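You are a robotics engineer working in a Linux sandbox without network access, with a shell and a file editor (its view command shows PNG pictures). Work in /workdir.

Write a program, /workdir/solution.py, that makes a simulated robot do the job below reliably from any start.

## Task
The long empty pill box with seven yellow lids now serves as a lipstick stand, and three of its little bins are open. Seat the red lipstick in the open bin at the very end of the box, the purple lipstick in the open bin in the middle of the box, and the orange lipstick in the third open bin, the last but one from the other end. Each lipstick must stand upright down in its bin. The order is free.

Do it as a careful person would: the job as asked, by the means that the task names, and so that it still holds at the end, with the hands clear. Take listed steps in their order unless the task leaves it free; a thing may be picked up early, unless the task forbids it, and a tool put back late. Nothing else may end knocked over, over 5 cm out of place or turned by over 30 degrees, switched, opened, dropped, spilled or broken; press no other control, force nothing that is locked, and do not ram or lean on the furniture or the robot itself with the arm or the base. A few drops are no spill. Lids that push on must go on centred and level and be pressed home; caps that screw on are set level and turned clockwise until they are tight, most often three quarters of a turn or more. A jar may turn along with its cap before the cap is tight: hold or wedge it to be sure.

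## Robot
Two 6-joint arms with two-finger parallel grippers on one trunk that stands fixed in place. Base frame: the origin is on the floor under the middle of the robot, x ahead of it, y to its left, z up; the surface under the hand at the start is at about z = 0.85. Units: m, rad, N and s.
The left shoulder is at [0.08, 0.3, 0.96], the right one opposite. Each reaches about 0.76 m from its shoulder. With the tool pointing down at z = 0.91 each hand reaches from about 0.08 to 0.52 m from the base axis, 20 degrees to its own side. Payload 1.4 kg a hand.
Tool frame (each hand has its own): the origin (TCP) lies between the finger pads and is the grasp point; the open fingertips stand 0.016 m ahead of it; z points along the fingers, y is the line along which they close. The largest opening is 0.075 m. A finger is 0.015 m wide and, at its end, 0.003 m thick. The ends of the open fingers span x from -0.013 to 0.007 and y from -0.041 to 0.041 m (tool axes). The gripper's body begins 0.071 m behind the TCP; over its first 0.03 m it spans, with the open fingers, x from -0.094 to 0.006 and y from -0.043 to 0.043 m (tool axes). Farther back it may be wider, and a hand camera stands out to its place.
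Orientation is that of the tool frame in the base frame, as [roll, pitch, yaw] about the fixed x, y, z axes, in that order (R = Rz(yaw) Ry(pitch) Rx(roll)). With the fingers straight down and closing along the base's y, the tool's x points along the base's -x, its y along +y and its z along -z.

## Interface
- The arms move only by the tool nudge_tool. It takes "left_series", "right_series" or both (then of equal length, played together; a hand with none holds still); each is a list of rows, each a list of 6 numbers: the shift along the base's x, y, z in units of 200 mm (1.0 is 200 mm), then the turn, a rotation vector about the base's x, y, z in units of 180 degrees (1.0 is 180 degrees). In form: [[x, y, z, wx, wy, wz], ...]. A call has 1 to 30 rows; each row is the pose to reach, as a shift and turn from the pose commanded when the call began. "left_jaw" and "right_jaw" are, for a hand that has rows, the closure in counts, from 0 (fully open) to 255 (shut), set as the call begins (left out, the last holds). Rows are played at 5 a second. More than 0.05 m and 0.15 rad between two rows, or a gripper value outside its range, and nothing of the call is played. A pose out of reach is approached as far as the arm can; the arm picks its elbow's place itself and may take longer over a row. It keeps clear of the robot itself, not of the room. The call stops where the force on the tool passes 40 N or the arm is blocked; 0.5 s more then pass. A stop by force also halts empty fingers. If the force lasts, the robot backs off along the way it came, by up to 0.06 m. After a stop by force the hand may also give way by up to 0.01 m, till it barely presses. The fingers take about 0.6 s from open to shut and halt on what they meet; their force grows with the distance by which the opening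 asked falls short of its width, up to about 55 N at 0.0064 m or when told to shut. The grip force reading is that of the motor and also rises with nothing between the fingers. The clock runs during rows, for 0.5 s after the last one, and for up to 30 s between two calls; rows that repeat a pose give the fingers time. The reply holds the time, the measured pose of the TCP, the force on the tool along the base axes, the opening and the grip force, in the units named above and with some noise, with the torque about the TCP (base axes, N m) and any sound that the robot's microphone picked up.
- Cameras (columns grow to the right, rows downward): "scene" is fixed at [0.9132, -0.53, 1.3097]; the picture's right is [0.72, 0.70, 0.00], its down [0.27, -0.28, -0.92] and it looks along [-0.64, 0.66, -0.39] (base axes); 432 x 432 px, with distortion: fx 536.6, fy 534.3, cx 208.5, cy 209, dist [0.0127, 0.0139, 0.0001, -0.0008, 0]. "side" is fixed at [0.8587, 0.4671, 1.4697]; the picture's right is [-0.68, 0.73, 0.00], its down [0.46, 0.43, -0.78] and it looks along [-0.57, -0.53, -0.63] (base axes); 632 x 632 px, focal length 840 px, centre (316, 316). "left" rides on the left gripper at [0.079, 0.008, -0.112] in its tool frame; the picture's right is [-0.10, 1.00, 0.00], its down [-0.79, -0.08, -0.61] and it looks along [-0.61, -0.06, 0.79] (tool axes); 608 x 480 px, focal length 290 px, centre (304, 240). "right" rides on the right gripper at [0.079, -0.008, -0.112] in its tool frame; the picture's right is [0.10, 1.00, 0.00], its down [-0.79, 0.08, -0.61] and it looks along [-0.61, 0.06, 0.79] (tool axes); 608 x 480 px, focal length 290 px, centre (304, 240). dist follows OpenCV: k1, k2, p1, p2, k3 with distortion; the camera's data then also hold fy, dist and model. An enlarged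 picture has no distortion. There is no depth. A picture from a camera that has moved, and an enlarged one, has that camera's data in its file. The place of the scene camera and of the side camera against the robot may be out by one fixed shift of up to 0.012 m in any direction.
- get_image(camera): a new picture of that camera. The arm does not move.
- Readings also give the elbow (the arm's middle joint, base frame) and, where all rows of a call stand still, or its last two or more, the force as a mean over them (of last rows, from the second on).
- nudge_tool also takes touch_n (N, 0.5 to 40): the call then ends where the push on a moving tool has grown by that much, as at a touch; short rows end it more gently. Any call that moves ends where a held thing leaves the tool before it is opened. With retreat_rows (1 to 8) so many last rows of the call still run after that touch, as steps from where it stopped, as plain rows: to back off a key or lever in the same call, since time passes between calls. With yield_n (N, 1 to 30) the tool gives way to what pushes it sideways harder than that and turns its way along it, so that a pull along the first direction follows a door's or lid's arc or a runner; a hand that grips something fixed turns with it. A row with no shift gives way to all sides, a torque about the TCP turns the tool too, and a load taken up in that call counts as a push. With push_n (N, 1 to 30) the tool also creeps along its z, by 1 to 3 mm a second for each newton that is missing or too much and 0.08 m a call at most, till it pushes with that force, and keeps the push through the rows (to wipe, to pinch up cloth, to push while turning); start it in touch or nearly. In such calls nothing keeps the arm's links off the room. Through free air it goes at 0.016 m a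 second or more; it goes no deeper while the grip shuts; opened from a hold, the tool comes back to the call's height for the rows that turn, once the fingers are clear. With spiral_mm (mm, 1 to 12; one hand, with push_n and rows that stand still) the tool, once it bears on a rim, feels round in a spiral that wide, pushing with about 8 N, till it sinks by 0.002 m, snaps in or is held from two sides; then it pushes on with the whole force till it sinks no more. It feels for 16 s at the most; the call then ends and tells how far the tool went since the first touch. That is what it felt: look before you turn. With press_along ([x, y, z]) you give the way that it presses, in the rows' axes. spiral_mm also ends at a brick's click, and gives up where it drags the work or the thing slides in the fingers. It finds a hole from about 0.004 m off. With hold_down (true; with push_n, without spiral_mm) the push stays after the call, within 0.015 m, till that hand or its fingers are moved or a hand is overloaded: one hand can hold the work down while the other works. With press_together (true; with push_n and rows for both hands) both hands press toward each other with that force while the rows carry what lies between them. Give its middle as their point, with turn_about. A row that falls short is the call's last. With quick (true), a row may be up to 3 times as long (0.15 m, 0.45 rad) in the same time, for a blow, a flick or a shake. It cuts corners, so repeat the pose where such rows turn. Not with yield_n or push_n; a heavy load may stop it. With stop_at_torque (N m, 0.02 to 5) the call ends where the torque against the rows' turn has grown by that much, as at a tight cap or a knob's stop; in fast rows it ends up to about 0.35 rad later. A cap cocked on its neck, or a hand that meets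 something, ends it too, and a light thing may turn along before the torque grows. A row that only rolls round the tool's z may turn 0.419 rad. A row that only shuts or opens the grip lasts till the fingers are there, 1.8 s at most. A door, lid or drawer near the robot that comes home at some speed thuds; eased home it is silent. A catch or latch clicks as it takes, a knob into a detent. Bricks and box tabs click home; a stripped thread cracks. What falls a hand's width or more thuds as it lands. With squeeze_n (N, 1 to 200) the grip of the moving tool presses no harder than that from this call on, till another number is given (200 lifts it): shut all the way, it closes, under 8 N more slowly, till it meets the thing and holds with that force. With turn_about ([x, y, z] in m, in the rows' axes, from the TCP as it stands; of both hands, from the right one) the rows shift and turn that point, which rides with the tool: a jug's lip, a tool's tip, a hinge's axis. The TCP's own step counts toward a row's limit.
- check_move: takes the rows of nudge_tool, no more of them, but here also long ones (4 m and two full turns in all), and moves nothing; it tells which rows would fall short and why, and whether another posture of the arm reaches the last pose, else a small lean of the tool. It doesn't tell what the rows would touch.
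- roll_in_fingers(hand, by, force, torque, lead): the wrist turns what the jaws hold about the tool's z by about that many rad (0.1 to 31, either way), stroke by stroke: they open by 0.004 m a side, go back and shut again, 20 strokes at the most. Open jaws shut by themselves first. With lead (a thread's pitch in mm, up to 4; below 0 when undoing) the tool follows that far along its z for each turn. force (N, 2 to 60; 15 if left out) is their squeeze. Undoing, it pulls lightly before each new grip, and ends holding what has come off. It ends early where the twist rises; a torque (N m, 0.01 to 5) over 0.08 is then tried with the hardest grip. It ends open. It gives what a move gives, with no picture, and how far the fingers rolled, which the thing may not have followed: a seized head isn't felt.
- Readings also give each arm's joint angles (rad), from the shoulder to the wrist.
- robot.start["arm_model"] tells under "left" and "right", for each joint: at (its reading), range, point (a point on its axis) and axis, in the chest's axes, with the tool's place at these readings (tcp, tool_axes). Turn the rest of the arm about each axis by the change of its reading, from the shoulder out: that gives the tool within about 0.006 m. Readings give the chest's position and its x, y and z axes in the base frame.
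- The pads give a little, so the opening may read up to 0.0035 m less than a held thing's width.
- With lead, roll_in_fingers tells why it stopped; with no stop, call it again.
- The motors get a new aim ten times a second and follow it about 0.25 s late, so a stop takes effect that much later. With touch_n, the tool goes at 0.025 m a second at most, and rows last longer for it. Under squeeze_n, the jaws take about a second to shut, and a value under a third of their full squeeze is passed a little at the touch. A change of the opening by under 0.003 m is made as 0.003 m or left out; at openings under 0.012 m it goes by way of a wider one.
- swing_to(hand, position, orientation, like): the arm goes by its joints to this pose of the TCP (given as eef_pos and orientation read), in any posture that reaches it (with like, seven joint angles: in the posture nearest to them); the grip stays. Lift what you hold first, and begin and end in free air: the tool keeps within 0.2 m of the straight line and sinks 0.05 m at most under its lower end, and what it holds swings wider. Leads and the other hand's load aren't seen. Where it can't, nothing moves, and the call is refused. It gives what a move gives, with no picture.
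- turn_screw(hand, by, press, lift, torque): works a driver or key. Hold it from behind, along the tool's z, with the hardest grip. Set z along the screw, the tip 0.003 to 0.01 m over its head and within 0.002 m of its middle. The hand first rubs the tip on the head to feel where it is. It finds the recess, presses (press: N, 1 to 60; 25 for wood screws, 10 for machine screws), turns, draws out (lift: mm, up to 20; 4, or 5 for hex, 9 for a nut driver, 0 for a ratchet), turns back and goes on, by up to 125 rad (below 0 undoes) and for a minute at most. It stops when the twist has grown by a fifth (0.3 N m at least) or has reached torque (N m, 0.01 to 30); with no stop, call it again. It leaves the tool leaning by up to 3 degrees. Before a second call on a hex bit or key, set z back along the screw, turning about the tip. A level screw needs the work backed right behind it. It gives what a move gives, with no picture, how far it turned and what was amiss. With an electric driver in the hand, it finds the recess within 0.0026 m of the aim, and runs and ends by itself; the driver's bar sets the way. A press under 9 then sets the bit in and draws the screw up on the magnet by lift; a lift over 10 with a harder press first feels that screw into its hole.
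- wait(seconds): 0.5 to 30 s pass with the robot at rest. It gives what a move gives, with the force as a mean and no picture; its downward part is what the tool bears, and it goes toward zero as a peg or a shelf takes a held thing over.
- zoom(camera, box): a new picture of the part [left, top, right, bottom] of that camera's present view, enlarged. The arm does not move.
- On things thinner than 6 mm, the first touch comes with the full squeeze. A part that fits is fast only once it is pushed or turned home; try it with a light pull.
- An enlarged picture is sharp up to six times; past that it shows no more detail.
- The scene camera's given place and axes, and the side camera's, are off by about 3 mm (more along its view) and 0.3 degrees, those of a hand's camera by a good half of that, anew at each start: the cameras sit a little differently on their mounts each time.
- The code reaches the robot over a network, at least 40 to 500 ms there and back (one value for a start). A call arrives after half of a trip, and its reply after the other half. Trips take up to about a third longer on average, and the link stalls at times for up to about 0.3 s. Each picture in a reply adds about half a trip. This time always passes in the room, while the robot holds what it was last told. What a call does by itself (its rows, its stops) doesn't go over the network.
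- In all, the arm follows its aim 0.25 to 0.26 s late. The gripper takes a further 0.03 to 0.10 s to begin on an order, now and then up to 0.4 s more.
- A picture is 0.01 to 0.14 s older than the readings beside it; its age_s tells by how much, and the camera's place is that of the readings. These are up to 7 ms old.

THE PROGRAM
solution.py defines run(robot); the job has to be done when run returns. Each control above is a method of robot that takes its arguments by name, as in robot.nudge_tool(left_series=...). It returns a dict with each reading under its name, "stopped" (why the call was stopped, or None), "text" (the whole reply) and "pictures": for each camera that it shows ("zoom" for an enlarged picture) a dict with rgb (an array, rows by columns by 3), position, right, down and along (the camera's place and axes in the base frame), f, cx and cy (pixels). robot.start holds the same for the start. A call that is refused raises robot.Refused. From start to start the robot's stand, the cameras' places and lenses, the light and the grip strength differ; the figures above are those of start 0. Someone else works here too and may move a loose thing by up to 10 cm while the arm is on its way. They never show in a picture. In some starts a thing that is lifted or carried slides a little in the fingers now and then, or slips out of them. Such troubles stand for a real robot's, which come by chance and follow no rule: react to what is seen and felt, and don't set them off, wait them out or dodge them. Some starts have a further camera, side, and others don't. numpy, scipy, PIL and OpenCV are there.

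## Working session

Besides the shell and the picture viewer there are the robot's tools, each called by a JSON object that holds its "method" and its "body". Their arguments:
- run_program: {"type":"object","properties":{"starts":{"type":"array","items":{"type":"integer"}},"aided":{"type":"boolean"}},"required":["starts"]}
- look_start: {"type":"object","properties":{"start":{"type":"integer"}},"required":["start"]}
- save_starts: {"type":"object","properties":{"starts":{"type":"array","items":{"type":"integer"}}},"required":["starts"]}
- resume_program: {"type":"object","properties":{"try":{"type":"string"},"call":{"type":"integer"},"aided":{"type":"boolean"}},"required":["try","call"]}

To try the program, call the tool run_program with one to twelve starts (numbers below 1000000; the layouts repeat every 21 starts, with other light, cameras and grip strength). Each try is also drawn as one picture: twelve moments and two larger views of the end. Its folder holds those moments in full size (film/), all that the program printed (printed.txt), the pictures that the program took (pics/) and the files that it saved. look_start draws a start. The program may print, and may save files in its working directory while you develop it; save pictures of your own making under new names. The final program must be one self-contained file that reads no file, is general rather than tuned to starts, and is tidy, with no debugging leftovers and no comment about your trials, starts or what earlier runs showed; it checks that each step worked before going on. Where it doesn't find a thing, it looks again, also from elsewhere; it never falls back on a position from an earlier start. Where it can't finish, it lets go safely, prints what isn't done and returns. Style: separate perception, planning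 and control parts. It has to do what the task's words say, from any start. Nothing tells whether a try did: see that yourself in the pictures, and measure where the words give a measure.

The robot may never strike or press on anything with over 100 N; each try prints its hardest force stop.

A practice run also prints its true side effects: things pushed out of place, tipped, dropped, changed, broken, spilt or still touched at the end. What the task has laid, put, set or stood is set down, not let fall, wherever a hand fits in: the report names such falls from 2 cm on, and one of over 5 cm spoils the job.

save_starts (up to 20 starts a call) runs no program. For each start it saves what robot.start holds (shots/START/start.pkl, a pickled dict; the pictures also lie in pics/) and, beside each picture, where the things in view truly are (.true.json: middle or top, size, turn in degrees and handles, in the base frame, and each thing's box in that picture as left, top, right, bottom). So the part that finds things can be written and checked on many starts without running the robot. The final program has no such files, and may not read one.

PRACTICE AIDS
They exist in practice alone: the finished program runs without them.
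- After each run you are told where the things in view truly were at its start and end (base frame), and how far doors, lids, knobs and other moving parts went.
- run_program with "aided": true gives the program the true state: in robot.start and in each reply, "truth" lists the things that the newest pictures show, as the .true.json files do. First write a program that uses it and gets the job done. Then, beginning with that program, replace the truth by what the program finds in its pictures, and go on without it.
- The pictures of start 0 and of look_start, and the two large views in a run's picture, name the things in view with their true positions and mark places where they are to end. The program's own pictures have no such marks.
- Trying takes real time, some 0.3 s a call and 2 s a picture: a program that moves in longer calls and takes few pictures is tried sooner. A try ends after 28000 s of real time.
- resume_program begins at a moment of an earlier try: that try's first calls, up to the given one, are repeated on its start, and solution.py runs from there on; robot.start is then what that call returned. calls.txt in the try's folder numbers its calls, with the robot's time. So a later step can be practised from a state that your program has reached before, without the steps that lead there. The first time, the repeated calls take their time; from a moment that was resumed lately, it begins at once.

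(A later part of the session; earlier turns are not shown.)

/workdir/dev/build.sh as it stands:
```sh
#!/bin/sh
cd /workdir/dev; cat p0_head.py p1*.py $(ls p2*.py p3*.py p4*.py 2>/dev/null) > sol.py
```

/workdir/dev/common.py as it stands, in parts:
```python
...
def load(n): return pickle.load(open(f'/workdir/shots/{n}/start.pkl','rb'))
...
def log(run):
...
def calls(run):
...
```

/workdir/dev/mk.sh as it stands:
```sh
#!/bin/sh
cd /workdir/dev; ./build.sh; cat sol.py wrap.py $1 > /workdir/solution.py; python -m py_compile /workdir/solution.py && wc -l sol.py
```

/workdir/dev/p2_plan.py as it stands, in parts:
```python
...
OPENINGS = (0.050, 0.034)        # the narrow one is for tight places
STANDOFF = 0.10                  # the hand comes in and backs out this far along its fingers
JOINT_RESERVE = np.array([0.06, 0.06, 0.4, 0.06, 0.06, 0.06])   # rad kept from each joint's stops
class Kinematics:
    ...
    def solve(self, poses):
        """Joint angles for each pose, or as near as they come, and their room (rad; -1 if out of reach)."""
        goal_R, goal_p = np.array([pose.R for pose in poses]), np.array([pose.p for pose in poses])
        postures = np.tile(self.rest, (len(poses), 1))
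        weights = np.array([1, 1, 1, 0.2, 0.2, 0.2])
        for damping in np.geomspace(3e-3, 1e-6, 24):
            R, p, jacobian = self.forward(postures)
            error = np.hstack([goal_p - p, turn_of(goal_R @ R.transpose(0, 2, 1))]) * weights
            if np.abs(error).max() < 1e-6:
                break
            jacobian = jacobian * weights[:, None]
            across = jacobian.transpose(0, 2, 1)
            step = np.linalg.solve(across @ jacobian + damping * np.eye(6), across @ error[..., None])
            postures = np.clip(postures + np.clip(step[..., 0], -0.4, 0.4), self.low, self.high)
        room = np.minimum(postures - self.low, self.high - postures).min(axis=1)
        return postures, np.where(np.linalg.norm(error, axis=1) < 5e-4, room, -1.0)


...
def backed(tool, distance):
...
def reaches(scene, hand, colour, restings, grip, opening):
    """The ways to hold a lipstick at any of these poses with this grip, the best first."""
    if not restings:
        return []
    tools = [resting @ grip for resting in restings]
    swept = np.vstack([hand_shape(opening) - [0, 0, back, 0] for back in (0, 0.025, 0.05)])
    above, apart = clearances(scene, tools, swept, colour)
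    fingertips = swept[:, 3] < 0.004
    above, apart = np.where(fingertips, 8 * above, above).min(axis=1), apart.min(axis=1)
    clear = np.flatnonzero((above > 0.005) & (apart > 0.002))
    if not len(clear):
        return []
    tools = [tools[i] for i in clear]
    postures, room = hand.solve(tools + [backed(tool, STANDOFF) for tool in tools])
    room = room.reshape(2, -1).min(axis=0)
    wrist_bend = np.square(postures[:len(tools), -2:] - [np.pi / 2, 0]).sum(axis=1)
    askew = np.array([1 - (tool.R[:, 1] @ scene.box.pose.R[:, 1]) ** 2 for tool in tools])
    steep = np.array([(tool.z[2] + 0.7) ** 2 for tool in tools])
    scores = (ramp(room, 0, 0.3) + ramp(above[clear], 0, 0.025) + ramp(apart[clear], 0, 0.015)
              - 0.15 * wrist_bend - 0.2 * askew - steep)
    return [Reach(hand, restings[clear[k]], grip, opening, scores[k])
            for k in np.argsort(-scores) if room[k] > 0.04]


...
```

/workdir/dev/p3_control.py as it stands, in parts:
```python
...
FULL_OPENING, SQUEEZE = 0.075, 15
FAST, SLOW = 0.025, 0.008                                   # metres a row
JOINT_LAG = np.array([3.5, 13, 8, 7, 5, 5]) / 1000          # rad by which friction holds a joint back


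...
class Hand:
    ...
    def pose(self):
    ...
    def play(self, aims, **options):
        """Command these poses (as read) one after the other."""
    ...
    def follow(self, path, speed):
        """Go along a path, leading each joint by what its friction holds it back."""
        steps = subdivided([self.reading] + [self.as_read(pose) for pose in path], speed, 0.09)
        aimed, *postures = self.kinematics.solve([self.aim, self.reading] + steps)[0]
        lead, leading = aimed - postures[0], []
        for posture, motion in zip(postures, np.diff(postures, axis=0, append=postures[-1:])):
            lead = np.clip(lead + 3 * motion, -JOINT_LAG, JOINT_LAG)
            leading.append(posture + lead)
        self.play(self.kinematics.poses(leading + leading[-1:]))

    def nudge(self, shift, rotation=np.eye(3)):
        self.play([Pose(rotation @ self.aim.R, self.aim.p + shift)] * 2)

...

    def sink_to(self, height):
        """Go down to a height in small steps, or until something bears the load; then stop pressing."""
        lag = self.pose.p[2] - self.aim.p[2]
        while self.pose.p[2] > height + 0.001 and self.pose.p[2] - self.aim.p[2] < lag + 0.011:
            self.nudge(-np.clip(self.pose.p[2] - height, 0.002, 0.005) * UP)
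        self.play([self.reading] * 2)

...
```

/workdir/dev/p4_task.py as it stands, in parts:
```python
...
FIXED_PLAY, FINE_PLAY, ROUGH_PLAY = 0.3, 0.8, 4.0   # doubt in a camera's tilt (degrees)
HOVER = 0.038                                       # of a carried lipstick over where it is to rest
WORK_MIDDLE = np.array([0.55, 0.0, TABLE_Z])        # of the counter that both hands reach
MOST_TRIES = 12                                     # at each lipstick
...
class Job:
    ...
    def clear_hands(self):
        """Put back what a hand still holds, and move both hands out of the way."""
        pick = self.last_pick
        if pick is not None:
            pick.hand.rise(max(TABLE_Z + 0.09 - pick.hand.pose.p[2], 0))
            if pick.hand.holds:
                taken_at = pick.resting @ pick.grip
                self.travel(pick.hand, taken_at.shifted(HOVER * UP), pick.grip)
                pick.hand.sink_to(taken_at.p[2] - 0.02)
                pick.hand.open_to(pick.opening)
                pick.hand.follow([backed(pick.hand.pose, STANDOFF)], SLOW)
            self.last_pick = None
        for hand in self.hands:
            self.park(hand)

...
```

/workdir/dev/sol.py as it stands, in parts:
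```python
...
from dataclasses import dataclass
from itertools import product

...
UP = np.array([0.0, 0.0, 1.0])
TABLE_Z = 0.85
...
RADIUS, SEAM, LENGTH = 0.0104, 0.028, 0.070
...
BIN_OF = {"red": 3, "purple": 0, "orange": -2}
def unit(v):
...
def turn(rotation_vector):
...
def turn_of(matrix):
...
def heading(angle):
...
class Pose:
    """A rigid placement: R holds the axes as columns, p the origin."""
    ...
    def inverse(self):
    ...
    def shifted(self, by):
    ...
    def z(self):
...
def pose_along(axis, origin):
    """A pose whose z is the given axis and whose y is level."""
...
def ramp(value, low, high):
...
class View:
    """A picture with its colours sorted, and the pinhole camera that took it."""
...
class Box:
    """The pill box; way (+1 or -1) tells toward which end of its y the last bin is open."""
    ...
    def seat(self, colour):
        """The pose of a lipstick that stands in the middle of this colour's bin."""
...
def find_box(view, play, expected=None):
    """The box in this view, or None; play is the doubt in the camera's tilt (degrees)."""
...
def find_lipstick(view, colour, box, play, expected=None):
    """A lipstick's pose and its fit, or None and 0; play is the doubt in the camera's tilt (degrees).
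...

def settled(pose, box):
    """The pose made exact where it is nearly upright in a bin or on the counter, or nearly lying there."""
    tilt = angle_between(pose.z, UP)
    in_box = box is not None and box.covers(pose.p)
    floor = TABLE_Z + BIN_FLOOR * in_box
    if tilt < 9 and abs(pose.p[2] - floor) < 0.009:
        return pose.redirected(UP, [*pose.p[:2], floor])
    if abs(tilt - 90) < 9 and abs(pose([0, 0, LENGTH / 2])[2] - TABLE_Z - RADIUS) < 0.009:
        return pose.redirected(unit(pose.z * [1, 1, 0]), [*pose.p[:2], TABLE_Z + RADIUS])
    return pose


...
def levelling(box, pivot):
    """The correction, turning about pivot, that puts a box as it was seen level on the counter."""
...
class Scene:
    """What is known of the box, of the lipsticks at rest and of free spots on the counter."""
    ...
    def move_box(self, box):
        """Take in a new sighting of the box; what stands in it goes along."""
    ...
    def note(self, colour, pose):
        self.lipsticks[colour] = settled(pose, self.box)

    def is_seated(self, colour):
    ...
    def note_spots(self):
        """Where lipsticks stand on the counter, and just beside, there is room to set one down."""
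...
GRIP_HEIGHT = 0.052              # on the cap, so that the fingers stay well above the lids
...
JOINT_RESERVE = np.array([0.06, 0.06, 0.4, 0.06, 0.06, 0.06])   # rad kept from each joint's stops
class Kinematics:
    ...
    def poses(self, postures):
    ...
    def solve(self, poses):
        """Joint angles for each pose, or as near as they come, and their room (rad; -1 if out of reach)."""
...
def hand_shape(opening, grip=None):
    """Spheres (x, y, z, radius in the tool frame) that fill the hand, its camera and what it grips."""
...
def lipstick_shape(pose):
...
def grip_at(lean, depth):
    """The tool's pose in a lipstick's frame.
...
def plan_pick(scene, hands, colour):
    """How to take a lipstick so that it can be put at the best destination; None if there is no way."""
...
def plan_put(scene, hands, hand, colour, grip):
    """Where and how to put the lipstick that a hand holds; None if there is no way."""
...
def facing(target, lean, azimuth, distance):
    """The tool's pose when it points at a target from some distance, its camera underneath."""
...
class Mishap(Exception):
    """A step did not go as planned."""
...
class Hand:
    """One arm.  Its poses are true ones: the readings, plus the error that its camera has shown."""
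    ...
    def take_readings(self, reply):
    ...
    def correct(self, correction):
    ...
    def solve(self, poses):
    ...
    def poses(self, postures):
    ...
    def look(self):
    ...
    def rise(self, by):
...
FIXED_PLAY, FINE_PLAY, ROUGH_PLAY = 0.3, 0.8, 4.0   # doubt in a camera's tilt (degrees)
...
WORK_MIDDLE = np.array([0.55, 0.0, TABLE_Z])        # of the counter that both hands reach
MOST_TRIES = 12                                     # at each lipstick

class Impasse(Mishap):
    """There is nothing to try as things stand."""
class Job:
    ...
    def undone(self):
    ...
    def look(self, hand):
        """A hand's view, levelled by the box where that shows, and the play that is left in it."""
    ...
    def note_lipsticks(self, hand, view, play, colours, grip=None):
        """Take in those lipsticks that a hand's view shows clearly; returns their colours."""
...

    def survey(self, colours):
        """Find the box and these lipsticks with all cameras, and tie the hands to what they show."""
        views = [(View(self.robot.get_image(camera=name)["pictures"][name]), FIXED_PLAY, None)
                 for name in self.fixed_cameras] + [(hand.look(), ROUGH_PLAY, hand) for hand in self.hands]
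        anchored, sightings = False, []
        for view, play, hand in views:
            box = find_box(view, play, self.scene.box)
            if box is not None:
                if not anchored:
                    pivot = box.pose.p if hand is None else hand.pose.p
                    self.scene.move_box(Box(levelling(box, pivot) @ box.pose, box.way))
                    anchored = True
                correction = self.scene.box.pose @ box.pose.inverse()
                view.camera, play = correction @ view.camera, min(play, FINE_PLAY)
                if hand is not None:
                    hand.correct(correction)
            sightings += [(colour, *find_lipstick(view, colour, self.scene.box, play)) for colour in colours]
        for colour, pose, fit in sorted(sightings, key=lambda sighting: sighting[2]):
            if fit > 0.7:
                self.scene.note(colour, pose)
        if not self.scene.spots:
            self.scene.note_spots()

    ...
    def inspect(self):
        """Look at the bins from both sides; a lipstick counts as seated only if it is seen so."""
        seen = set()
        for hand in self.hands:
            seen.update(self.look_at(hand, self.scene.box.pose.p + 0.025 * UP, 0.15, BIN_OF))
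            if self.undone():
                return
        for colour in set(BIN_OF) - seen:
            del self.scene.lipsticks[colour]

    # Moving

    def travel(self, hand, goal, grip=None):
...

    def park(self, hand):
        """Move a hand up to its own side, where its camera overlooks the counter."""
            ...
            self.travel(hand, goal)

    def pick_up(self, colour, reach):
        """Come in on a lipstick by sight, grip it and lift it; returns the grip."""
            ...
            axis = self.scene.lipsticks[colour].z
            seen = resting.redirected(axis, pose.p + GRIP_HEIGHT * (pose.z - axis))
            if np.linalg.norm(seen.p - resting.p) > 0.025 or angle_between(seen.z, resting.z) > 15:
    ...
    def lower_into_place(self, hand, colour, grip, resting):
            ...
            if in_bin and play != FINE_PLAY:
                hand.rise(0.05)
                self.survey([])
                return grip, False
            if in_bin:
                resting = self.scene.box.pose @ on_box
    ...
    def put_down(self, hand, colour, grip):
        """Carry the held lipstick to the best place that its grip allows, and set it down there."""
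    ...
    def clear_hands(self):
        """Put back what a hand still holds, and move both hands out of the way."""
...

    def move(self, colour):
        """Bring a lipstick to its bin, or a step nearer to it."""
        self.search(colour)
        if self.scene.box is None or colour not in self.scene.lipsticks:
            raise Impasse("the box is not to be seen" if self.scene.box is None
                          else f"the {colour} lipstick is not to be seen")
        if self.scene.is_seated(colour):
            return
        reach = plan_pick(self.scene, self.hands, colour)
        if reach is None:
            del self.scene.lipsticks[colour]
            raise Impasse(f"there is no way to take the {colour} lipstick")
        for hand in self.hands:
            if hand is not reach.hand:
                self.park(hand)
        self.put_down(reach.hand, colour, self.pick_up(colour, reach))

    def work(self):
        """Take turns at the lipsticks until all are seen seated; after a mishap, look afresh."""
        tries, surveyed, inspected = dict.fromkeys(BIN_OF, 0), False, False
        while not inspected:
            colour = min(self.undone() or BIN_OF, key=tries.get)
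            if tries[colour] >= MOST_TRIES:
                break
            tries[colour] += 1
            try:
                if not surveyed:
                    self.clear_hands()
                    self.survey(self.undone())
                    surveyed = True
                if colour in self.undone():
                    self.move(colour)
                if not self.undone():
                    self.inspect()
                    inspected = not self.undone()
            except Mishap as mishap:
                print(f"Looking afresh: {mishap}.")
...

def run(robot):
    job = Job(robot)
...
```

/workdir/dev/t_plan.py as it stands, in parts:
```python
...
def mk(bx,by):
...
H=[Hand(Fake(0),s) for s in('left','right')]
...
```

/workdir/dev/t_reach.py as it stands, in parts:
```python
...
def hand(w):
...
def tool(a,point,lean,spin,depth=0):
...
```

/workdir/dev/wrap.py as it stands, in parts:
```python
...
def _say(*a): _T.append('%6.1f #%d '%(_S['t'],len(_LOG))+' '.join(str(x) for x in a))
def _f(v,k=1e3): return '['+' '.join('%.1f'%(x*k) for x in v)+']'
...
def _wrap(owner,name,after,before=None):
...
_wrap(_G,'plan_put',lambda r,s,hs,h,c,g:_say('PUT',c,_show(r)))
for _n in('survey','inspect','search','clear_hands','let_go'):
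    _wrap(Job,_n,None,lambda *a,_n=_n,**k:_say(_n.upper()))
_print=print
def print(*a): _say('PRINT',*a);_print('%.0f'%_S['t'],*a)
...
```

```bash
cd /workdir/dev; cat > t_lag4.py <<'E'
import sys;sys.path.insert(0,'/workdir/dev')
from common import *
import sol
from sol import *
sol.JOINT_RESERVE[:]=0
def series(run,side):
    s,L=pickle.load(open(f'/workdir/runs/{run}/log.pkl','rb'))
    class R: start=s
    h=Hand(R,side);aim=h.reading;out=[]
    for i,(n,kw,o) in enumerate(L):
        if n!='nudge_tool' or side+'_series' not in kw: continue
        rows=np.array(kw[side+'_series'])
        aims=[aim]+[Pose(turn(r[3:]*np.pi)@aim.R,aim.p+.2*r[:3]) for r in rows]
        h.take_readings(o);aim=aims[-1]
        if 'out of reach' in o['text']: break
        if o['stopped']: aim=h.reading;out.append(None);continue
        q=h.kinematics.solve([h.reading]+aims)[0]
        out.append(dict(i=i+1,q=q[0],qa=q[1:],qr=np.delete(o[side+'_joint angles'],2),reading=h.reading,aim=aim))
    return h,out
if __name__=='__main__':
  for run,side in (('011_start46','right'),('011_start43','left'),('011_start42','left')):
    h,S=series(run,side);S=[s for s in S if s][:19]
    print(run,side)
    for a,b in zip(S,S[1:]):
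        fk=h.kinematics.poses(b['qr'])[0]
        print('%3d el %.2f'%(b['i'],b['qr'][2]),'model err',((fk.p-b['reading'].p)*1e3).round(1),'dq',np.rint((b['q']-a['q'])*1e3).astype(int),'lag',np.rint((b['qa'][-1]-b['q'])*1e3).astype(int))
E
python t_lag4.py
```

```text
011_start46 right
 29 el 1.92 model err [-0.1 -0.   0. ] dq [-3 -3  3 -2 -1 -5] lag [ 1 -7  6 -9 -6  2]
 30 el 1.81 model err [ 0.  -0.3 -0.9] dq [ 855  434 -110 -518  857  746] lag [  4  11 -11   0   7   1]
 32 el 1.71 model err [ 0.4 -0.2  0.7] dq [ -20  167 -102  -81  -51   28] lag [ -5   9  -9  -5 -10   5]
 34 el 1.57 model err [-0.2  0.9  0.4] dq [ -32  170 -136  -39  -29  -21] lag [ -3   8  -3 -10  -5  -3]
 36 el 1.59 model err [0.1 0.7 0.9] dq [ 1 -1 16 -2  3  1] lag [ -1 -20  16 -15  -5   0]
 37 el 1.61 model err [-0.4  0.  -0.8] dq [  0 -31  24 -11  -3   1] lag [  0 -17  10  -8  -3   2]
 39 el 1.62 model err [ 0.1 -0.   0.5] dq [ 1 -2  7 -8 -3  0] lag [  0 -15   3   0   0   2]
 40 el 1.53 model err [-0.1 -0.1  0.1] dq [  0 -39 -87 139  -1  -1] lag [  0 -17 -11   2   2   3]
 42 el 0.48 model err [-0.2  0.1 -1.2] dq [  -48   576 -1042   550   222   222] lag [ -4   7 -14   3   7   5]
 44 el 0.37 model err [-0.3  0.5  0.2] dq [ -11   72 -127   65   -6    9] lag [ -4 -18  -1 -19  -8   7]
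 45 el 0.37 model err [-0.1  0.1 -0.4] dq [ -3  -6   1 -14 -17   1] lag [ -2 -35  13 -27  -7   9]
 46 el 0.41 model err [-0.1 -0.   0.3] dq [  0 -18  53  -8  -4   2] lag [  1 -36 -24 -29   0   9]
 48 el 0.41 model err [-0.3  0.6  0.1] dq [  5  17 -15  31   4  10] lag [-1 44 32 99 -3 -6]
 49 el 1.51 model err [ 0.2 -0.1  0.1] dq [  40 -638 1109 -601 -196 -257] lag [  1 -14   3 -22 -12  -8]
 50 el 1.53 model err [ 0.  -0.2  0.3] dq [  0   0  17 -23  -1  -1] lag [  2 -10   0 -17 -11  -7]
 51 el 1.54 model err [ 0.6 -0.1  0.3] dq [  1   1  11 -18   1   1] lag [  1  -6   2 -18 -12  -8]
 52 el 1.55 model err [-0.6  0.4 -0.6] dq [  0   1   9 -13   0   0] lag [  1  -2   7 -23 -12  -8]
 53 el 1.57 model err [ 0.2 -0.5  0.1] dq [  0   0  18 -21  -1  -2] lag [  1   3   1 -20 -11  -6]
011_start43 left
  7 el 1.93 model err [-0.4 -0.1  0. ] dq [-5  0  1  0 -9 -6] lag [-3 -5  4 -3 -5 -3]
  8 el 1.84 model err [ 0.5  0.1 -0.2] dq [ 617  359  -81 -294  746  775] lag [  4   8  -3 -14   6   3]
 10 el 1.77 model err [-0.  -0.1  0. ] dq [ -30  174  -72 -105    2  -48] lag [ -1  12 -12   0   4   1]
 11 el 1.77 model err [0.3 0.4 0.2] dq [ 2  0 -1  0  1  2] lag [  0  11 -16   7   2   4]
 13 el 1.70 model err [ 0.3 -0.3  0.6] dq [-16 141 -75 -62  -6  -9] lag [ -6  16 -16  -6 -13  -6]
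 14 el 1.68 model err [ 0.2  0.2 -0.4] dq [ -3   4  -9  -4 -13  -1] lag [ -4  15 -15  -2  -9  -6]
 16 el 1.68 model err [ 0.1  0.8 -0.3] dq [-1  2 -5  1 -2 -3] lag [ -4  14 -10  -3  -7  -3]
 17 el 1.59 model err [0.3 0.4 0.4] dq [ -1 -41 -91 148  -3  -2] lag [ -2 -14 -11  -4  -2  -2]
 19 el 0.68 model err [ 0.2  0.4 -0.1] dq [ -12  522 -905  399  103  138] lag [-2  6  4 -5 13  6]
 21 el 0.81 model err [ 0.2  0.5 -0.2] dq [   0  -14  126 -109   -1    0] lag [ -1 -17  23 -20   6   5]
 22 el 0.84 model err [-0.4 -0.  -0.5] dq [  1  -4  27 -21   2   2] lag [ -3 -14  17 -20   3   3]
 23 el 0.85 model err [ 0.2 -0.6  0.3] dq [ -1  -2  11 -15  -2  -1] lag [ -2 -12  26 -24   5   3]
 24 el 0.87 model err [-0.3  0.4 -0.5] dq [ -1  -1  21 -19   0   0] lag [ -1 -11  19 -20   5   4]
 25 el 0.87 model err [ 0.1  0.1 -0.4] dq [ 2 -3  6 -3  1  0] lag [-2  3 -6  3 -1  0]
 27 el 0.87 model err [ 0.1 -0.2  0.2] dq [-1  3 -7  6 -1  0] lag [-1  0  1 -3  0  0]
 28 el 1.19 model err [0.8 0.4 0.1] dq [  53 -345  320   37   29   42] lag [  3 -14   5  12  10   5]
 30 el 1.87 model err [ 0.   0.2 -0.1] dq [-604 -735  682   77 -825 -914] lag [-10  -3   2  17 -13 -16]
 73 el 1.07 model err [ 0.5  0.2 -0.1] dq [ 695  771 -794   20  657  717] lag [ 7  8 -4 -1 11  6]
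011_start42 left
  7 el 1.92 model err [-0.   0.   0.2] dq [-2  0  1  1 -3 -8] lag [-4 -9  6 -8 -8  1]
  8 el 2.08 model err [0.1 0.2 0.2] dq [ 533   80  163 -244  686  785] lag [  7   5  10 -11  13  10]
 10 el 2.07 model err [0.2 0.2 0.3] dq [ -26  207  -18 -209    5  -29] lag [ -4  10  -9 -11   0  -2]
 11 el 2.06 model err [0.2 0.3 0.1] dq [ 1  2 -8 -3 -1  1] lag [ -4   4  -3 -12  -4  -1]
 13 el 2.02 model err [-0.1  0.3 -0.2] dq [ -17  152  -44 -101   -9   -9] lag [ -7  10  -9 -13 -12  -8]
 14 el 2.01 model err [ 0.  -0.4  0.2] dq [ -4   1  -7  -8 -10  -5] lag [ -6   7  -4 -11 -10  -6]
 16 el 2.01 model err [0.  0.4 0. ] dq [-1  0  0 -4 -5 -3] lag [-5  7 -4 -7 -5 -3]
 17 el 1.92 model err [-0.2 -0.1  0.1] dq [ -1 -54 -93 152  -1  -1] lag [ -3 -13  -9   3  -4  -2]
 19 el 1.31 model err [ 0.2  0.4 -0.2] dq [  14  406 -604  229  127  129] lag [ 4  7 -2 -6  6  6]
 21 el 1.34 model err [ 0.2  0.2 -0.1] dq [  5  -2  31 -48  13   4] lag [  3 -10  10 -14   1   2]
 22 el 1.37 model err [ 0.3 -0.1  0.7] dq [  0 -13  27 -20  -2  -3] lag [  2 -14  -4  -2  -2   1]
 23 el 1.35 model err [ 0.1  0.3 -0.3] dq [  1   0 -15  15   0   1] lag [  1 -19  -4  -5  -5  -1]
 25 el 1.42 model err [0.1 0.4 0.5] dq [ -1  23  71 -83  -4  -1] lag [  2   9   8 -14  -1   1]
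 26 el 1.44 model err [-0.   0.5 -0.8] dq [  1   3  12 -18   2   1] lag [  2  11   7 -14  -3   0]
 27 el 1.44 model err [0.3 0.  0.4] dq [ 0  5  1 -3 -1  0] lag [  2   8  11 -17  -1   0]
 28 el 1.44 model err [ 0.  -0.1 -0.4] dq [-1  0 -2  3  0 -1] lag [ 1  0  2 -3  0  1]
 30 el 1.44 model err [ 0.1  0.3 -0.4] dq [1 0 0 0 1 1] lag [ 0  0  2 -4  0  0]
 31 el 1.61 model err [0.3 0.1 0.8] dq [  54 -314  181  140   31   40] lag [ 6 -8  0 14 11  9]
```

```bash
cd /workdir/dev; sed -n 1,22p t_plan.py; cat > /tmp/a.py <<'E'
import sys;sys.path.insert(0,'/workdir/dev')
from common import *
from sol import *
class R: start=load(25)
h=Hand(R,'right');h.kinematics.low[2]=0.04
for bx in (0.63,0.68):
  for y in (0,-.063):
    print('x',bx,'y',y)
    for lean in (45,50,55,60,65):
        out=[]
        for az in (0,10,20,30,40):
            t=Pose(turn([0,0,np.radians(az)]),np.array([bx+.005,y,.853+.038+.012]))@grip_at(lean,0)
            q,room=h.solve([t]);out.append(q[0,2] if room[0]>0 else -1)
        t=Pose(np.eye(3),np.array([bx,y,.85]))@grip_at(lean,0)
        sh=hand_shape(.05);print(lean,np.round(out,2),'above %.0f'%(1e3*((t(sh[:,:3])[:,2]-sh[:,3]).min()-.85)))
E
python /tmp/a.py
```

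```text
from common import *
from sol import *
import time
class Fake:
    def __init__(s,n): s.start=load(n)
def mk(bx,by):
    sc=Scene();sc.box=Box(Pose(np.eye(3),np.array([bx,by,.85])),1)
    for c,d in zip(BIN_OF,(.12,0,-.12)): sc.lipsticks[c]=Pose(np.eye(3),np.array([bx-.1,by+d,.85]))
    sc.note_spots();return sc
H=[Hand(Fake(0),s) for s in('left','right')]
def show(r):
    if r is None: return 'None'
    t=r.resting@r.grip;z=r.grip.z
    return '%s lean %.0f th %.0f az %.0f at %s ax %s op %.3f sc %.2f room %.2f'%(r.hand.side,np.degrees(np.arctan2(z[0],-z[2])),angle_between(t.z,-UP),np.degrees(np.arctan2(t.z[1],t.z[0])),r.resting.p.round(2),r.resting.z.round(1),r.opening,r.score,r.hand.solve([t])[1][0])
if __name__=='__main__':
  for bx,by in((.58,0),(.58,.05),(.63,.05),(.63,0)):
    sc=mk(bx,by)
    for c in BIN_OF:
        t0=time.time();r=plan_pick(sc,H,c);t1=time.time();p=plan_put(sc,H,r.hand,c,r.grip)
        print(c,show(r),'|',show(p),round(t1-t0,1));sc.lipsticks[c]=p.resting
x 0.63 y 0
45 [-1 -1 -1 -1 -1] above 40
50 [-1.    0.42  0.59  0.62  0.53] above 40
55 [0.63 0.82 0.9  0.91 0.87] above 27
60 [0.89 1.03 1.1  1.11 1.07] above 14
65 [1.07 1.19 1.25 1.26 1.22] above 2
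x 0.63 y -0.063
45 [0.45 0.64 0.69 0.67 0.56] above 40
50 [0.83 0.93 0.97 0.96 0.89] above 40
55 [1.04 1.13 1.16 1.15 1.09] above 27
60 [1.21 1.29 1.32 1.31 1.25] above 14
65 [1.34 1.42 1.45 1.43 1.38] above 2
x 0.68 y 0
45 [-1 -1 -1 -1 -1] above 40
50 [-1 -1 -1 -1 -1] above 40
55 [-1 -1 -1 -1 -1] above 27
60 [-1.   -1.    0.51  0.52  0.24] above 14
65 [0.5  0.74 0.83 0.83 0.76] above 2
x 0.68 y -0.063
45 [-1 -1 -1 -1 -1] above 40
50 [-1 -1 -1 -1 -1] above 40
55 [-1.    0.58  0.64  0.6   0.36] above 27
60 [0.76 0.88 0.92 0.89 0.79] above 14
65 [0.98 1.07 1.1  1.08 0.99] above 2
```

```bash
cd /workdir/dev; cat > t_lag5.py <<'E'
from t_lag4 import *
runs=[r.split('/')[-1] for r in sorted(glob.glob('/workdir/runs/01[01]_*')+glob.glob('/workdir/runs/009_start25'))]
D=[]
for run in runs:
    for side in('left','right'):
        h,S=series(run,side)
        for a,b in zip(S,S[1:]):
            if a is None or b is None or b['qr'][2]<.6: continue
            qa=b['qa']
            if len(qa)<6: continue
            last=qa[-1]-qa[max(0,len(qa)-7)]
            D.append((run,side,last,b['q']-a['q'],qa[-1]-b['q'],b['q'],b['reading'].p,np.linalg.norm(qa[-2]-qa[-3])))
pickle.dump(D,open('/tmp/lag.pkl','wb'))
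E
python t_lag5.py; cat > /tmp/a.py <<'E'
import pickle,numpy as np
np.set_printoptions(suppress=True,linewidth=170,precision=1)
D=pickle.load(open('/tmp/lag.pkl','rb'))
for j in range(6):
    for s in (-1,1):
        sel=[d for d in D if s*d[2][j]>(.02 if j in(1,2,3) else .008) and s*d[3][j]>(.02 if j in(1,2,3) else .008) and d[6][2]<1.0 and d[6][0]>.44]
        v=np.array([d[4][j] for d in sel])*1e3
        near=[d[4][j]*1e3 for d in sel if d[6][0]<.55];far=[d[4][j]*1e3 for d in sel if d[6][0]>=.55]
        byrun=[np.median(w)*1e3 for r in sorted({d[:2] for d in D}) if len(w:=[d[4][j] for d in sel if d[:2]==r])>1]
        print(j,s,len(v),'q25/50/75',np.percentile(v,[10,25,50,75,90]),'near %.1f far %.1f'%(np.median(near or [np.nan]),np.median(far or [np.nan])),'sd byrun %.1f'%np.std(byrun))
E
python /tmp/a.py
```

```text
0 -1 81 q25/50/75 [-6.2 -5.3 -4.1 -2.9 -1.6] near -4.1 far -3.5 sd byrun 1.1
0 1 81 q25/50/75 [1.2 2.6 3.9 5.7 6.9] near 4.1 far 3.7 sd byrun 1.2
1 -1 74 q25/50/75 [-18.9 -17.2 -14.5 -12.7 -10.6] near -14.7 far -14.4 sd byrun 2.3
1 1 135 q25/50/75 [ 5.5  8.2  9.8 12.3 16.2] near 9.6 far 11.8 sd byrun 2.0
2 -1 155 q25/50/75 [-19.1 -13.6  -9.4  -5.4  -1.2] near -9.0 far -11.4 sd byrun 3.7
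2 1 74 q25/50/75 [-3.5  0.4  5.5  8.9 14.8] near 5.2 far 5.7 sd byrun 4.2
3 -1 129 q25/50/75 [-19.1 -14.4 -10.1  -5.4  -1.6] near -9.7 far -11.9 sd byrun 3.8
3 1 101 q25/50/75 [-4.9  0.6  5.4 11.  14.4] near 5.4 far 5.6 sd byrun 4.7
4 -1 64 q25/50/75 [-12.2  -9.7  -6.4  -3.4  -1.2] near -6.4 far nan sd byrun 3.0
4 1 94 q25/50/75 [ 2.3  5.4  7.3 10.7 12.1] near 8.0 far 7.1 sd byrun 2.6
5 -1 56 q25/50/75 [-10.3  -7.3  -5.9  -4.5  -2.8] near -5.9 far nan sd byrun 2.8
5 1 101 q25/50/75 [ 1.7  3.8  6.   8.1 10.3] near 5.9 far 6.1 sd byrun 2.4
```

```bash
cd /workdir; cut -c1-150 runs/011_start46/trace.txt | awk '$1>314 && $1<324' | grep -E "lip|PICK" | head -14; cd dev; python - <<'E'
p=open('p2_plan.py').read()
p=p.replace('''            jacobian = jacobian * weights[:, None]
            across = jacobian.transpose(0, 2, 1)
''','''            jacobian = jacobian * weights[:, None]
            pull = (error[:, None] @ jacobian)[:, 0]
            jacobian = jacobian * np.where(pull < 0, postures > self.low, postures < self.high)[:, None]
            across = jacobian.transpose(0, 2, 1)
''')
p=p.replace('''STANDOFF = 0.10 ''','''HOVER = 0.038                    # of a carried lipstick over where it rests
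STANDOFF = 0.10 ''')
p=p.replace('''    postures, room = hand.solve(tools + [backed(tool, STANDOFF) for tool in tools])
    room = room.reshape(2, -1).min(axis=0)
''','''    postures, room = hand.solve(tools + [backed(tool, STANDOFF) for tool in tools]
                                + [tool.shifted(HOVER * UP) for tool in tools])
    room = room.reshape(3, -1).min(axis=0)
''')
p=p.replace("ramp(room, 0, 0.3) +","1.5 * ramp(room, 0, 0.5) +").replace("if room[k] > 0.04]","if room[k] > 0.02]")
open('p2_plan.py','w').write(p)
p=open('p3_control.py').read()
p=p.replace('''JOINT_LAG = np.array([3.5, 13, 8, 7, 5, 5]) / 1000          # rad by which friction holds a joint back
''','''# By how much (rad) each joint trails its command when it turns down, and when it turns up.
JOINT_LAG = np.array([[-4, -14.5, -9.5, -10, -6.5, -6], [4, 10, 5.5, 5.5, 7, 6]]) / 1000
''').replace("FAST, SLOW = 0.025, 0.008                                   #","FAST, SLOW = 0.025, 0.007   #")
p=p.replace("-JOINT_LAG, JOINT_LAG)","*JOINT_LAG)")
a=p.index('    def nudge');b=p.index('    def sink_to')
p=p[:a]+'''    def nudge(self, shift):
        self.play([self.aim.shifted(shift)] * 2)

    def go_to(self, goal):
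        """Go straight to a pose nearby and work off what the arm falls short."""
        for _ in range(5):
            miss, twist = goal.p - self.pose.p, turn_of(goal.R @ self.pose.R.T)
            if np.linalg.norm(miss) > 0.005 or np.linalg.norm(twist) > 0.03:
                self.follow([goal], SLOW)
            elif np.any(np.abs(miss) > [0.002, 0.0012, 0.004]):
                self.nudge(miss)
            else:
                return

'''+p[b:]
open('p3_control.py','w').write(p)
p=open('p4_task.py').read()
p=p.replace('''HOVER = 0.038                                       # of a carried lipstick over where it is to rest
''','')
p=p.replace("TABLE_Z + 0.09 - pick","TABLE_Z + 0.1 - pick")
open('p4_task.py','w').write(p)
E
./mk.sh; python t_plan.py; cat > /tmp/a.py <<'E'
import sys;sys.path.insert(0,'/workdir/dev')
from t_plan import *
h=H[1]
for x in (.62,.64,.66,.7):
    t=Pose(np.eye(3),np.array([x,0,.9]))@grip_at(48,0)
    q,r=h.solve([t]);p=h.poses(q)[0];print(q,r,p.p-t.p,np.degrees(turn_of(p.R@t.R.T)))
E
python /tmp/a.py
```

```text
 314.6 #187   lip purple ('[537.9 46.1 853.0]', '[-0.0 0.1 57.3]', '0.88')
 317.4 #189   lip red None
 317.4 #189   lip purple ('[537.9 48.1 852.9]', '[0.0 -0.2 57.3]', '0.96')
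 317.4 #189   lip orange ('[584.8 -44.5 860.4]', '[-56.8 -7.5 0.4]', '0.86')
 317.4 #189 PICK orange None
 317.4 #189 PRINT Looking afresh: there is no way to take the orange lipstick.
 323.5 #195   lip orange ('[542.9 -3.1 865.3]', '[-56.5 -0.4 9.3]', '0.96')
 323.5 #195   lip orange ('[547.5 -40.2 860.4]', '[-57.0 -5.7 0.0]', '0.88')
 323.5 #195   lip orange ('[562.5 -37.0 868.6]', '[-56.6 -4.7 7.2]', '0.98')
 323.5 #195   lip orange ('[577.2 9.3 860.4]', '[-55.4 14.5 0.1]', '0.84')
 323.5 #195 PICK orange None
 323.5 #195 PRINT Looking afresh: there is no way to take the orange lipstick.
 323.5 #199   lip orange ('[543.4 -3.9 866.3]', '[-56.5 -0.4 9.3]', '0.95')
 323.5 #199   lip orange ('[546.4 -38.7 860.4]', '[-57.0 -5.6 0.0]', '0.89')
1273 sol.py
red left lean 45 th 45 az -10 at [0.48 0.12 0.85] ax [0. 0. 1.] op 0.050 sc 3.48 room 0.68 | left lean 45 th 45 az 0 at [0.58 0.1  0.85] ax [0. 0. 1.] op 0.050 sc 3.47 room 0.94 1.3
purple right lean 50 th 50 az 20 at [0.48 0.   0.85] ax [0. 0. 1.] op 0.050 sc 3.46 room 0.87 | right lean 50 th 50 az 0 at [0.58 0.   0.85] ax [0. 0. 1.] op 0.050 sc 3.44 room 0.69 1.3
orange right lean 45 th 45 az 10 at [ 0.48 -0.12  0.85] ax [0. 0. 1.] op 0.050 sc 3.48 room 0.68 | right lean 45 th 45 az 0 at [ 0.58 -0.06  0.85] ax [0. 0. 1.] op 0.050 sc 3.46 room 0.83 1.3
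red left lean 45 th 45 az -10 at [0.48 0.17 0.85] ax [0. 0. 1.] op 0.050 sc 3.49 room 0.59 | left lean 45 th 45 az 0 at [0.58 0.15 0.85] ax [0. 0. 1.] op 0.050 sc 3.48 room 1.07 1.3
purple left lean 45 th 45 az -20 at [0.48 0.05 0.85] ax [0. 0. 1.] op 0.050 sc 3.47 room 0.83 | left lean 45 th 45 az 0 at [0.58 0.05 0.85] ax [0. 0. 1.] op 0.050 sc 3.46 room 0.77 1.3
orange right lean 50 th 50 az 20 at [ 0.48 -0.07  0.85] ax [0. 0. 1.] op 0.050 sc 3.47 room 0.67 | right lean 50 th 50 az 0 at [ 0.58 -0.01  0.85] ax [0. 0. 1.] op 0.050 sc 3.44 room 0.76 1.4
red left lean 45 th 45 az -10 at [0.53 0.17 0.85] ax [0. 0. 1.] op 0.050 sc 3.49 room 0.81 | left lean 45 th 45 az 0 at [0.63 0.15 0.85] ax [0. 0. 1.] op 0.050 sc 3.49 room 0.74 1.2
purple left lean 55 th 55 az -20 at [0.53 0.05 0.85] ax [0. 0. 1.] op 0.050 sc 3.46 room 0.82 | left lean 55 th 55 az 0 at [0.63 0.05 0.85] ax [0. 0. 1.] op 0.050 sc 3.45 room 0.74 1.3
orange right lean 55 th 55 az 10 at [ 0.53 -0.07  0.85] ax [0. 0. 1.] op 0.050 sc 3.46 room 0.81 | right lean 55 th 55 az 10 at [ 0.63 -0.01  0.85] ax [0. 0. 1.] op 0.050 sc 3.36 room 0.67 1.2
red left lean 50 th 50 az -10 at [0.53 0.12 0.85] ax [0. 0. 1.] op 0.050 sc 3.48 room 0.79 | left lean 50 th 50 az 0 at [0.63 0.1  0.85] ax [0. 0. 1.] op 0.050 sc 3.47 room 0.75 1.2
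purple right lean 55 th 55 az 20 at [0.53 0.   0.85] ax [0. 0. 1.] op 0.050 sc 3.45 room 0.97 | right lean 55 th 55 az 10 at [0.63 0.   0.85] ax [0. 0. 1.] op 0.050 sc 3.31 room 0.60 1.2
orange right lean 50 th 50 az 10 at [ 0.53 -0.12  0.85] ax [0. 0. 1.] op 0.050 sc 3.48 room 0.79 | right lean 50 th 50 az 0 at [ 0.63 -0.06  0.85] ax [0. 0. 1.] op 0.050 sc 3.46 room 0.63 1.3
[[0.5718 1.1024 0.4349 0.8378 1.9832 0.4019]] [-1.] [-0.0017 -0.0012 -0.0008] [ 0.3178 -0.6988  0.2372]
[[0.5521 1.1189 0.4349 0.7749 1.9657 0.3744]] [-1.] [-0.0067 -0.0045 -0.003 ] [ 1.1313 -2.6002  0.8393]
[[0.5336 1.1359 0.4349 0.7118 1.9488 0.349 ]] [-1.] [-0.0122 -0.0077 -0.0051] [ 1.907  -4.5673  1.406 ]
[[0.4995 1.1712 0.4349 0.5863 1.916  0.3037]] [-1.] [-0.0249 -0.0143 -0.009 ] [ 3.3497 -8.632   2.4393]
```

```bash
cd /workdir/dev; python - <<'E'
p=open('p0_head.py').read()
p=p.replace("from itertools import product","from itertools import combinations, product")
open('p0_head.py','w').write(p)

p=open('p1_percept_b.py').read()
a=p.index('def settled')
p=p[:a]+'''def triangulate(sightings):
    """The pose that agrees best with sightings (eye, pose, fit), and their support: about 1 for each."""
    def ends(pose):
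        return pose([[0, 0, 0], [0, 0, LENGTH]])[..., None]

    def support(pose):
        misses = np.linalg.norm((across @ (ends(pose) - seen))[..., 0], axis=2).max(axis=1)
        return sum(fit / (1 + (miss / 0.006) ** 2) for (_, _, fit), miss in zip(sightings, misses))

    if not sightings:
        return None, 0.0
    seen = np.array([ends(pose) for _, pose, _ in sightings])
    rays = unit(seen[..., 0] - np.array([eye for eye, _, _ in sightings])[:, None])
    across = np.eye(3) - 0.99 * rays[..., None] * rays[..., None, :]
    poses = [pose for _, pose, _ in sightings]
    for pair in map(list, combinations(range(len(sightings)), 2)):
        foot, top = np.linalg.solve(across[pair].sum(axis=0), (across @ seen)[pair].sum(axis=0))[..., 0]
        poses.append(pose_along(unit(top - foot), (foot + top - LENGTH * unit(top - foot)) / 2))
    best = max(poses, key=support)
    return best, support(best)


'''+p[a:]
open('p1_percept_b.py','w').write(p)

p=open('p4_task.py').read()
a=p.index('    def survey');b=p.index('    # Moving')
p=p[:a]+'''    def look_from(self, hand, target, distance):
        """Bring one hand's camera to bear on a place, with the other hand out of the way."""
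        self.park(but=hand)
        self.travel(hand, facing(target, 45, -20 * hand.outward, distance))

    def views_around(self):
        """Views with their play and their hand: one of each camera, then more from other places."""
        for name in self.fixed_cameras:
            yield View(self.robot.get_image(camera=name)["pictures"][name]), FIXED_PLAY, None
        for hand in self.hands:
            yield hand.look(), ROUGH_PLAY, hand
        for (ahead, aside), hand in product(LOOKOUTS, self.hands):
            middle = WORK_MIDDLE if self.scene.box is None else self.scene.box.pose.p
            self.look_from(hand, middle + [ahead, aside * hand.outward, 0], 0.19)
            yield hand.look(), ROUGH_PLAY, hand

    def survey(self, colours):
        """Look around until the box and these lipsticks are found, and tie the hands to the box."""
        anchored, sightings = False, {colour: [] for colour in colours}
        for count, (view, play, hand) in enumerate(self.views_around(), 1):
            box = find_box(view, play, self.scene.box)
            if box is not None:
                if not anchored:
                    pivot = box.pose.p if hand is None else hand.pose.p
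                    self.scene.move_box(Box(levelling(box, pivot) @ box.pose, box.way))
                    anchored = True
                correction = self.scene.box.pose @ box.pose.inverse()
                view.camera, play = correction @ view.camera, min(play, FINE_PLAY)
                if hand is not None:
                    hand.correct(correction)
            for colour, seen in sightings.items():
                pose, fit = find_lipstick(view, colour, self.scene.box, play)
                if fit > 0.65:
                    seen.append((view.camera.p, pose, fit))
            found = {colour: triangulate(seen) for colour, seen in sightings.items()}
            if (anchored and count >= len(self.fixed_cameras + self.hands)
                    and all(support > 1.25 for _, support in found.values())):
                break
        if not anchored:
            raise Impasse("the box is not to be seen")
        for colour, (pose, _) in found.items():
            self.scene.note(colour, pose)
        if not self.scene.spots:
            self.scene.note_spots()

    def inspect(self):
        """Look at the bins from both sides; a lipstick counts as seated only if it is seen so."""
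        seen = set()
        for hand in self.hands:
            self.look_from(hand, self.scene.box.pose.p + 0.025 * UP, 0.15)
            seen.update(self.note_lipsticks(hand, *self.look(hand), BIN_OF))
        for colour in set(BIN_OF) - seen:
            self.scene.note(colour, None)
        if self.undone():
            raise Mishap(f"not seen seated: {', '.join(self.undone())}")

'''+p[b:]
a=p.index('    def park');b=p.index('    def pick_up')
p=p[:a]+'''    def park(self, but=None):
        """Move the hands up to their own sides, where their cameras overlook the counter."""
        for hand in self.hands:
            goal = facing([0.41, 0.29 * hand.outward, TABLE_Z + 0.19], 50, -35 * hand.outward, 0)
            if hand is not but and np.linalg.norm(hand.pose.p - goal.p) > 0.04:
                self.travel(hand, goal)

'''+p[b:]
p=p.replace('''        for hand in self.hands:
            self.park(hand)

    # The whole''','''        self.park()

    # The whole''')
a=p.index('    def move(');b=p.index('def run(')
p=p[:a]+'''    def move(self, colour):
        """Bring a lipstick to its bin, or a step nearer to it."""
        if colour not in self.scene.lipsticks:
            raise Impasse(f"the {colour} lipstick is not to be seen")
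        reach = plan_pick(self.scene, self.hands, colour)
        if reach is None:
            raise Impasse(f"there is no way to take the {colour} lipstick")
        self.park(but=reach.hand)
        self.put_down(reach.hand, colour, self.pick_up(colour, reach))

    def work(self):
        """Take turns at the lipsticks until all are seen seated; after a mishap, look afresh."""
        tries, surveyed = dict.fromkeys(BIN_OF, 0), False
        while tries[colour := min(self.undone() or BIN_OF, key=tries.get)] < MOST_TRIES:
            tries[colour] += 1
            try:
                if not surveyed:
                    self.clear_hands()
                    self.survey(self.undone())
                    surveyed = True
                if colour in self.undone():
                    self.move(colour)
                if not self.undone():
                    self.inspect()
                    break
            except Mishap as mishap:
                print(f"Looking afresh: {mishap}.")
                tries[colour] += 3 * isinstance(mishap, Impasse)
                surveyed = False
        try:
            self.clear_hands()
        except Mishap as mishap:
            print(f"The hands are not parked: {mishap}.")


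'''+p[b:]
p=p.replace('''MOST_TRIES = 12 ''','''LOOKOUTS = ((-0.03, 0.0), (-0.03, 0.2), (-0.13, 0.1))   # places to look at: ahead of and beside the box
MOST_TRIES = 12 ''')
p=p.replace("del self.scene.lipsticks[colour]","self.scene.note(colour, None)")
p=p.replace("pose.p + GRIP_HEIGHT * (pose.z - axis))","pose.p + reach.grip.p[2] * (pose.z - axis))")
p=p.replace('''                hand.rise(0.05)
                self.survey([])
                return grip, False
''','''                raise Mishap("the box does not show under the hand")
''')
open('p4_task.py','w').write(p)

p=open('p1_percept_b.py').read()
p=p.replace('''        self.lipsticks[colour] = settled(pose, self.box)
''','''        """Take in where a lipstick rests; None if that is not known."""
        self.lipsticks.pop(colour, None)
        if pose is not None:
            self.lipsticks[colour] = settled(pose, self.box)
''')
open('p1_percept_b.py','w').write(p)
p=open('wrap.py').read()
p=p.replace("'search',","")
p=p.replace("_print=print","_wrap(Job,'survey',lambda r,j,c:[_say('  noted',k,_f(v.p),_f(v.z,1)) for k,v in j.scene.lipsticks.items() if k in c])\n_print=print")
open('wrap.py','w').write(p)
E
./mk.sh; cat > /tmp/a.py <<'E'
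import sys;sys.path.insert(0,'/workdir/dev')
from common import *
from sol import *
s,L=calls('011_start46')
def surv(i0):
    class R: start=s
    sc=Scene();S={c:[] for c in BIN_OF}
    for n,kw,o in L[i0-1:i0+3]:
        cam=kw['camera'];v=View(o['pictures'][cam]);play=.3 if cam in('scene','side') else 4
        b=find_box(v,play,sc.box)
        if b is None: print(cam,'no box');continue
        if sc.box is None: sc.box=Box(levelling(b,b.pose.p)@b.pose,b.way);print('box',sc.box.pose.p)
        v.camera=sc.box.pose@b.pose.inverse()@v.camera
        for c in S:
            p,f=find_lipstick(v,c,sc.box,min(play,.8))
            if f>.65: S[c].append((v.camera.p,p,f))
    for c in S:
        p,sup=triangulate(S[c]);print(c,[round(x[2],2) for x in S[c]],round(sup,2),None if p is None else (p([0,0,.032]),p.z))
surv(3);surv(192);surv(196)
E
python /tmp/a.py
```

```text
1294 sol.py
box [ 0.6252 -0.0019  0.85  ]
red [np.float64(0.96), np.float64(0.98), np.float64(0.92), np.float64(0.95)] 3.66 (array([0.5242, 0.1197, 0.882 ]), array([-0.0007, -0.0005,  1.    ]))
purple [np.float64(0.98), np.float64(0.98), np.float64(0.97), np.float64(0.97)] 3.79 (array([ 0.526 , -0.0015,  0.8817]), array([-0.0037, -0.    ,  1.    ]))
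orange [np.float64(0.99), np.float64(0.98), np.float64(0.97), np.float64(0.99)] 3.88 (array([ 0.5261, -0.1219,  0.8817]), array([-0.0018,  0.0013,  1.    ]))
box [0.5436 0.0441 0.85  ]
red [np.float64(0.87), np.float64(0.97), np.float64(0.65)] 1.72 (array([0.5399, 0.1337, 0.8773]), array([-0.9231, -0.0024,  0.3846]))
purple [np.float64(0.85), np.float64(0.79)] 1.64 (array([0.5365, 0.0493, 0.8856]), array([0.001 , 0.0015, 1.    ]))
orange [np.float64(0.96), np.float64(0.88), np.float64(0.98), np.float64(0.84)] 3.28 (array([ 0.5221, -0.0235,  0.879 ]), array([-0.9884,  0.0013,  0.1519]))
box [0.5425 0.0463 0.85  ]
red [np.float64(0.87), np.float64(0.97), np.float64(0.76)] 1.78 (array([0.5391, 0.1358, 0.8773]), array([-0.9216,  0.0007,  0.3882]))
purple [np.float64(0.93), np.float64(0.81)] 1.7 (array([0.5353, 0.0518, 0.8854]), array([0.0001, 0.0011, 1.    ]))
orange [np.float64(0.96), np.float64(0.89), np.float64(0.98), np.float64(0.85)] 3.32 (array([ 0.5206, -0.0206,  0.879 ]), array([-0.9916,  0.0016,  0.1291]))
```

```bash
cd /workdir/dev; cat > t_plan3.py <<'E'
from t_plan import *
import sys
from multiprocessing import Pool
def cases():
    rng=np.random.default_rng(1);out=[]
    for bx in (.58,.63):
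        for c,seated in (('red',()),('purple',('red',)),('orange',('red','purple')),('purple',('red','orange'))):
            sc=mk(bx,0);seat=sc.box.seat(c).p
            def add(name,axis,foot): out.append((bx,c,seated,name,unit(np.array(axis,float)),np.array(foot,float)))
            add('lean-x80',[-.985,0,.17],seat+[.016,0,.02]);add('lean-x67',[-.92,0,.39],seat+[.014,0,.012])
            add('lean+y',[0,.45,.89],seat+[0,-.005,.004]);add('lean+x',[.6,0,.8],seat+[-.009,0,.006])
            add('lids y',[0,1,0],seat+[-.003,-.035,.031]);add('lids x',[-1,0,0],seat+[.035,.03*(1 if c!='red' else -1),.031])
            add('wall',[0,1,0],seat+[-.031,-.03,.0074]);add('lean on wall',[.9,0,.43],seat+[-.065,.0,.006])
            add('foot up on wall',[-.9,0,-.43],seat+[-.003,.0,.036])
            n=0
            while n<5:
                ax=heading(rng.uniform(0,6.28));mid=np.array([bx-rng.uniform(.03,.15),seat[1]+rng.uniform(-.05,.05),.85+RADIUS])
                if mid[0]+abs(ax[0])*.035+abs(ax[1])*RADIUS>bx-.02: continue
                add('lying %.0f hd %.0f'%((mid[0]-bx)*1e3,np.degrees(np.arctan2(ax[1],ax[0]))),ax,mid-.035*ax);n+=1
    return out
def go(case):
    bx,c,seated,name,axis,foot=case
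    sc=mk(bx,0)
    for o in seated: sc.lipsticks[o]=sc.box.seat(o)
    for o in BIN_OF:
        if o!=c and o not in seated and np.linalg.norm(lipstick_shape(pose_along(axis,foot))[:,:2]-sc.lipsticks[o].p[:2],axis=1).min()<.022: return 'skip'
    sc.lipsticks[c]=pose_along(axis,foot);steps=[];t0=time.time()
    while not sc.is_seated(c) and len(steps)<5:
        r=plan_pick(sc,H,c)
        if r is None: steps.append('NONE');break
        p=plan_put(sc,H,r.hand,c,r.grip);z=r.grip.z
        steps.append('%s%.0f@%.0f/%.0f(%.1f,%.1f)'%(r.hand.side[0],np.degrees(np.arctan2(z[0],-z[2])),r.grip.p[2]*1e3,r.opening*1e3,r.score,p.score));sc.note(c,p.resting)
    return '%.2f %s%d %-18s %s %.0fs'%(bx,c[0],len(seated),name,' '.join(steps),time.time()-t0)
if __name__=='__main__':
    import os
    R=Pool(2).map(go,cases(),1);pickle.dump(R,open('/tmp/plan3.pkl','wb'))
    bad=[r for r in R if 'NONE' in r or r.count('@')>4]
    print(len(R),len(bad));print('\n'.join(bad))
E
OMP_NUM_THREADS=1 OPENBLAS_NUM_THREADS=1 timeout 560 python t_plan3.py
```

```text
112 13
0.58 r0 wall               NONE 1s
0.58 p1 wall               NONE 1s
0.58 o2 wall               NONE 1s
0.58 p2 wall               NONE 1s
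0.63 r0 wall               NONE 1s
0.63 r0 lean on wall       NONE 2s
0.63 p1 wall               NONE 1s
0.63 o2 lids y             NONE 1s
0.63 o2 wall               NONE 1s
0.63 o2 lying -59 hd -2    NONE 1s
0.63 o2 lying -61 hd 26    NONE 1s
0.63 p2 wall               NONE 1s
0.63 p2 lying -54 hd 39    NONE 1s
```

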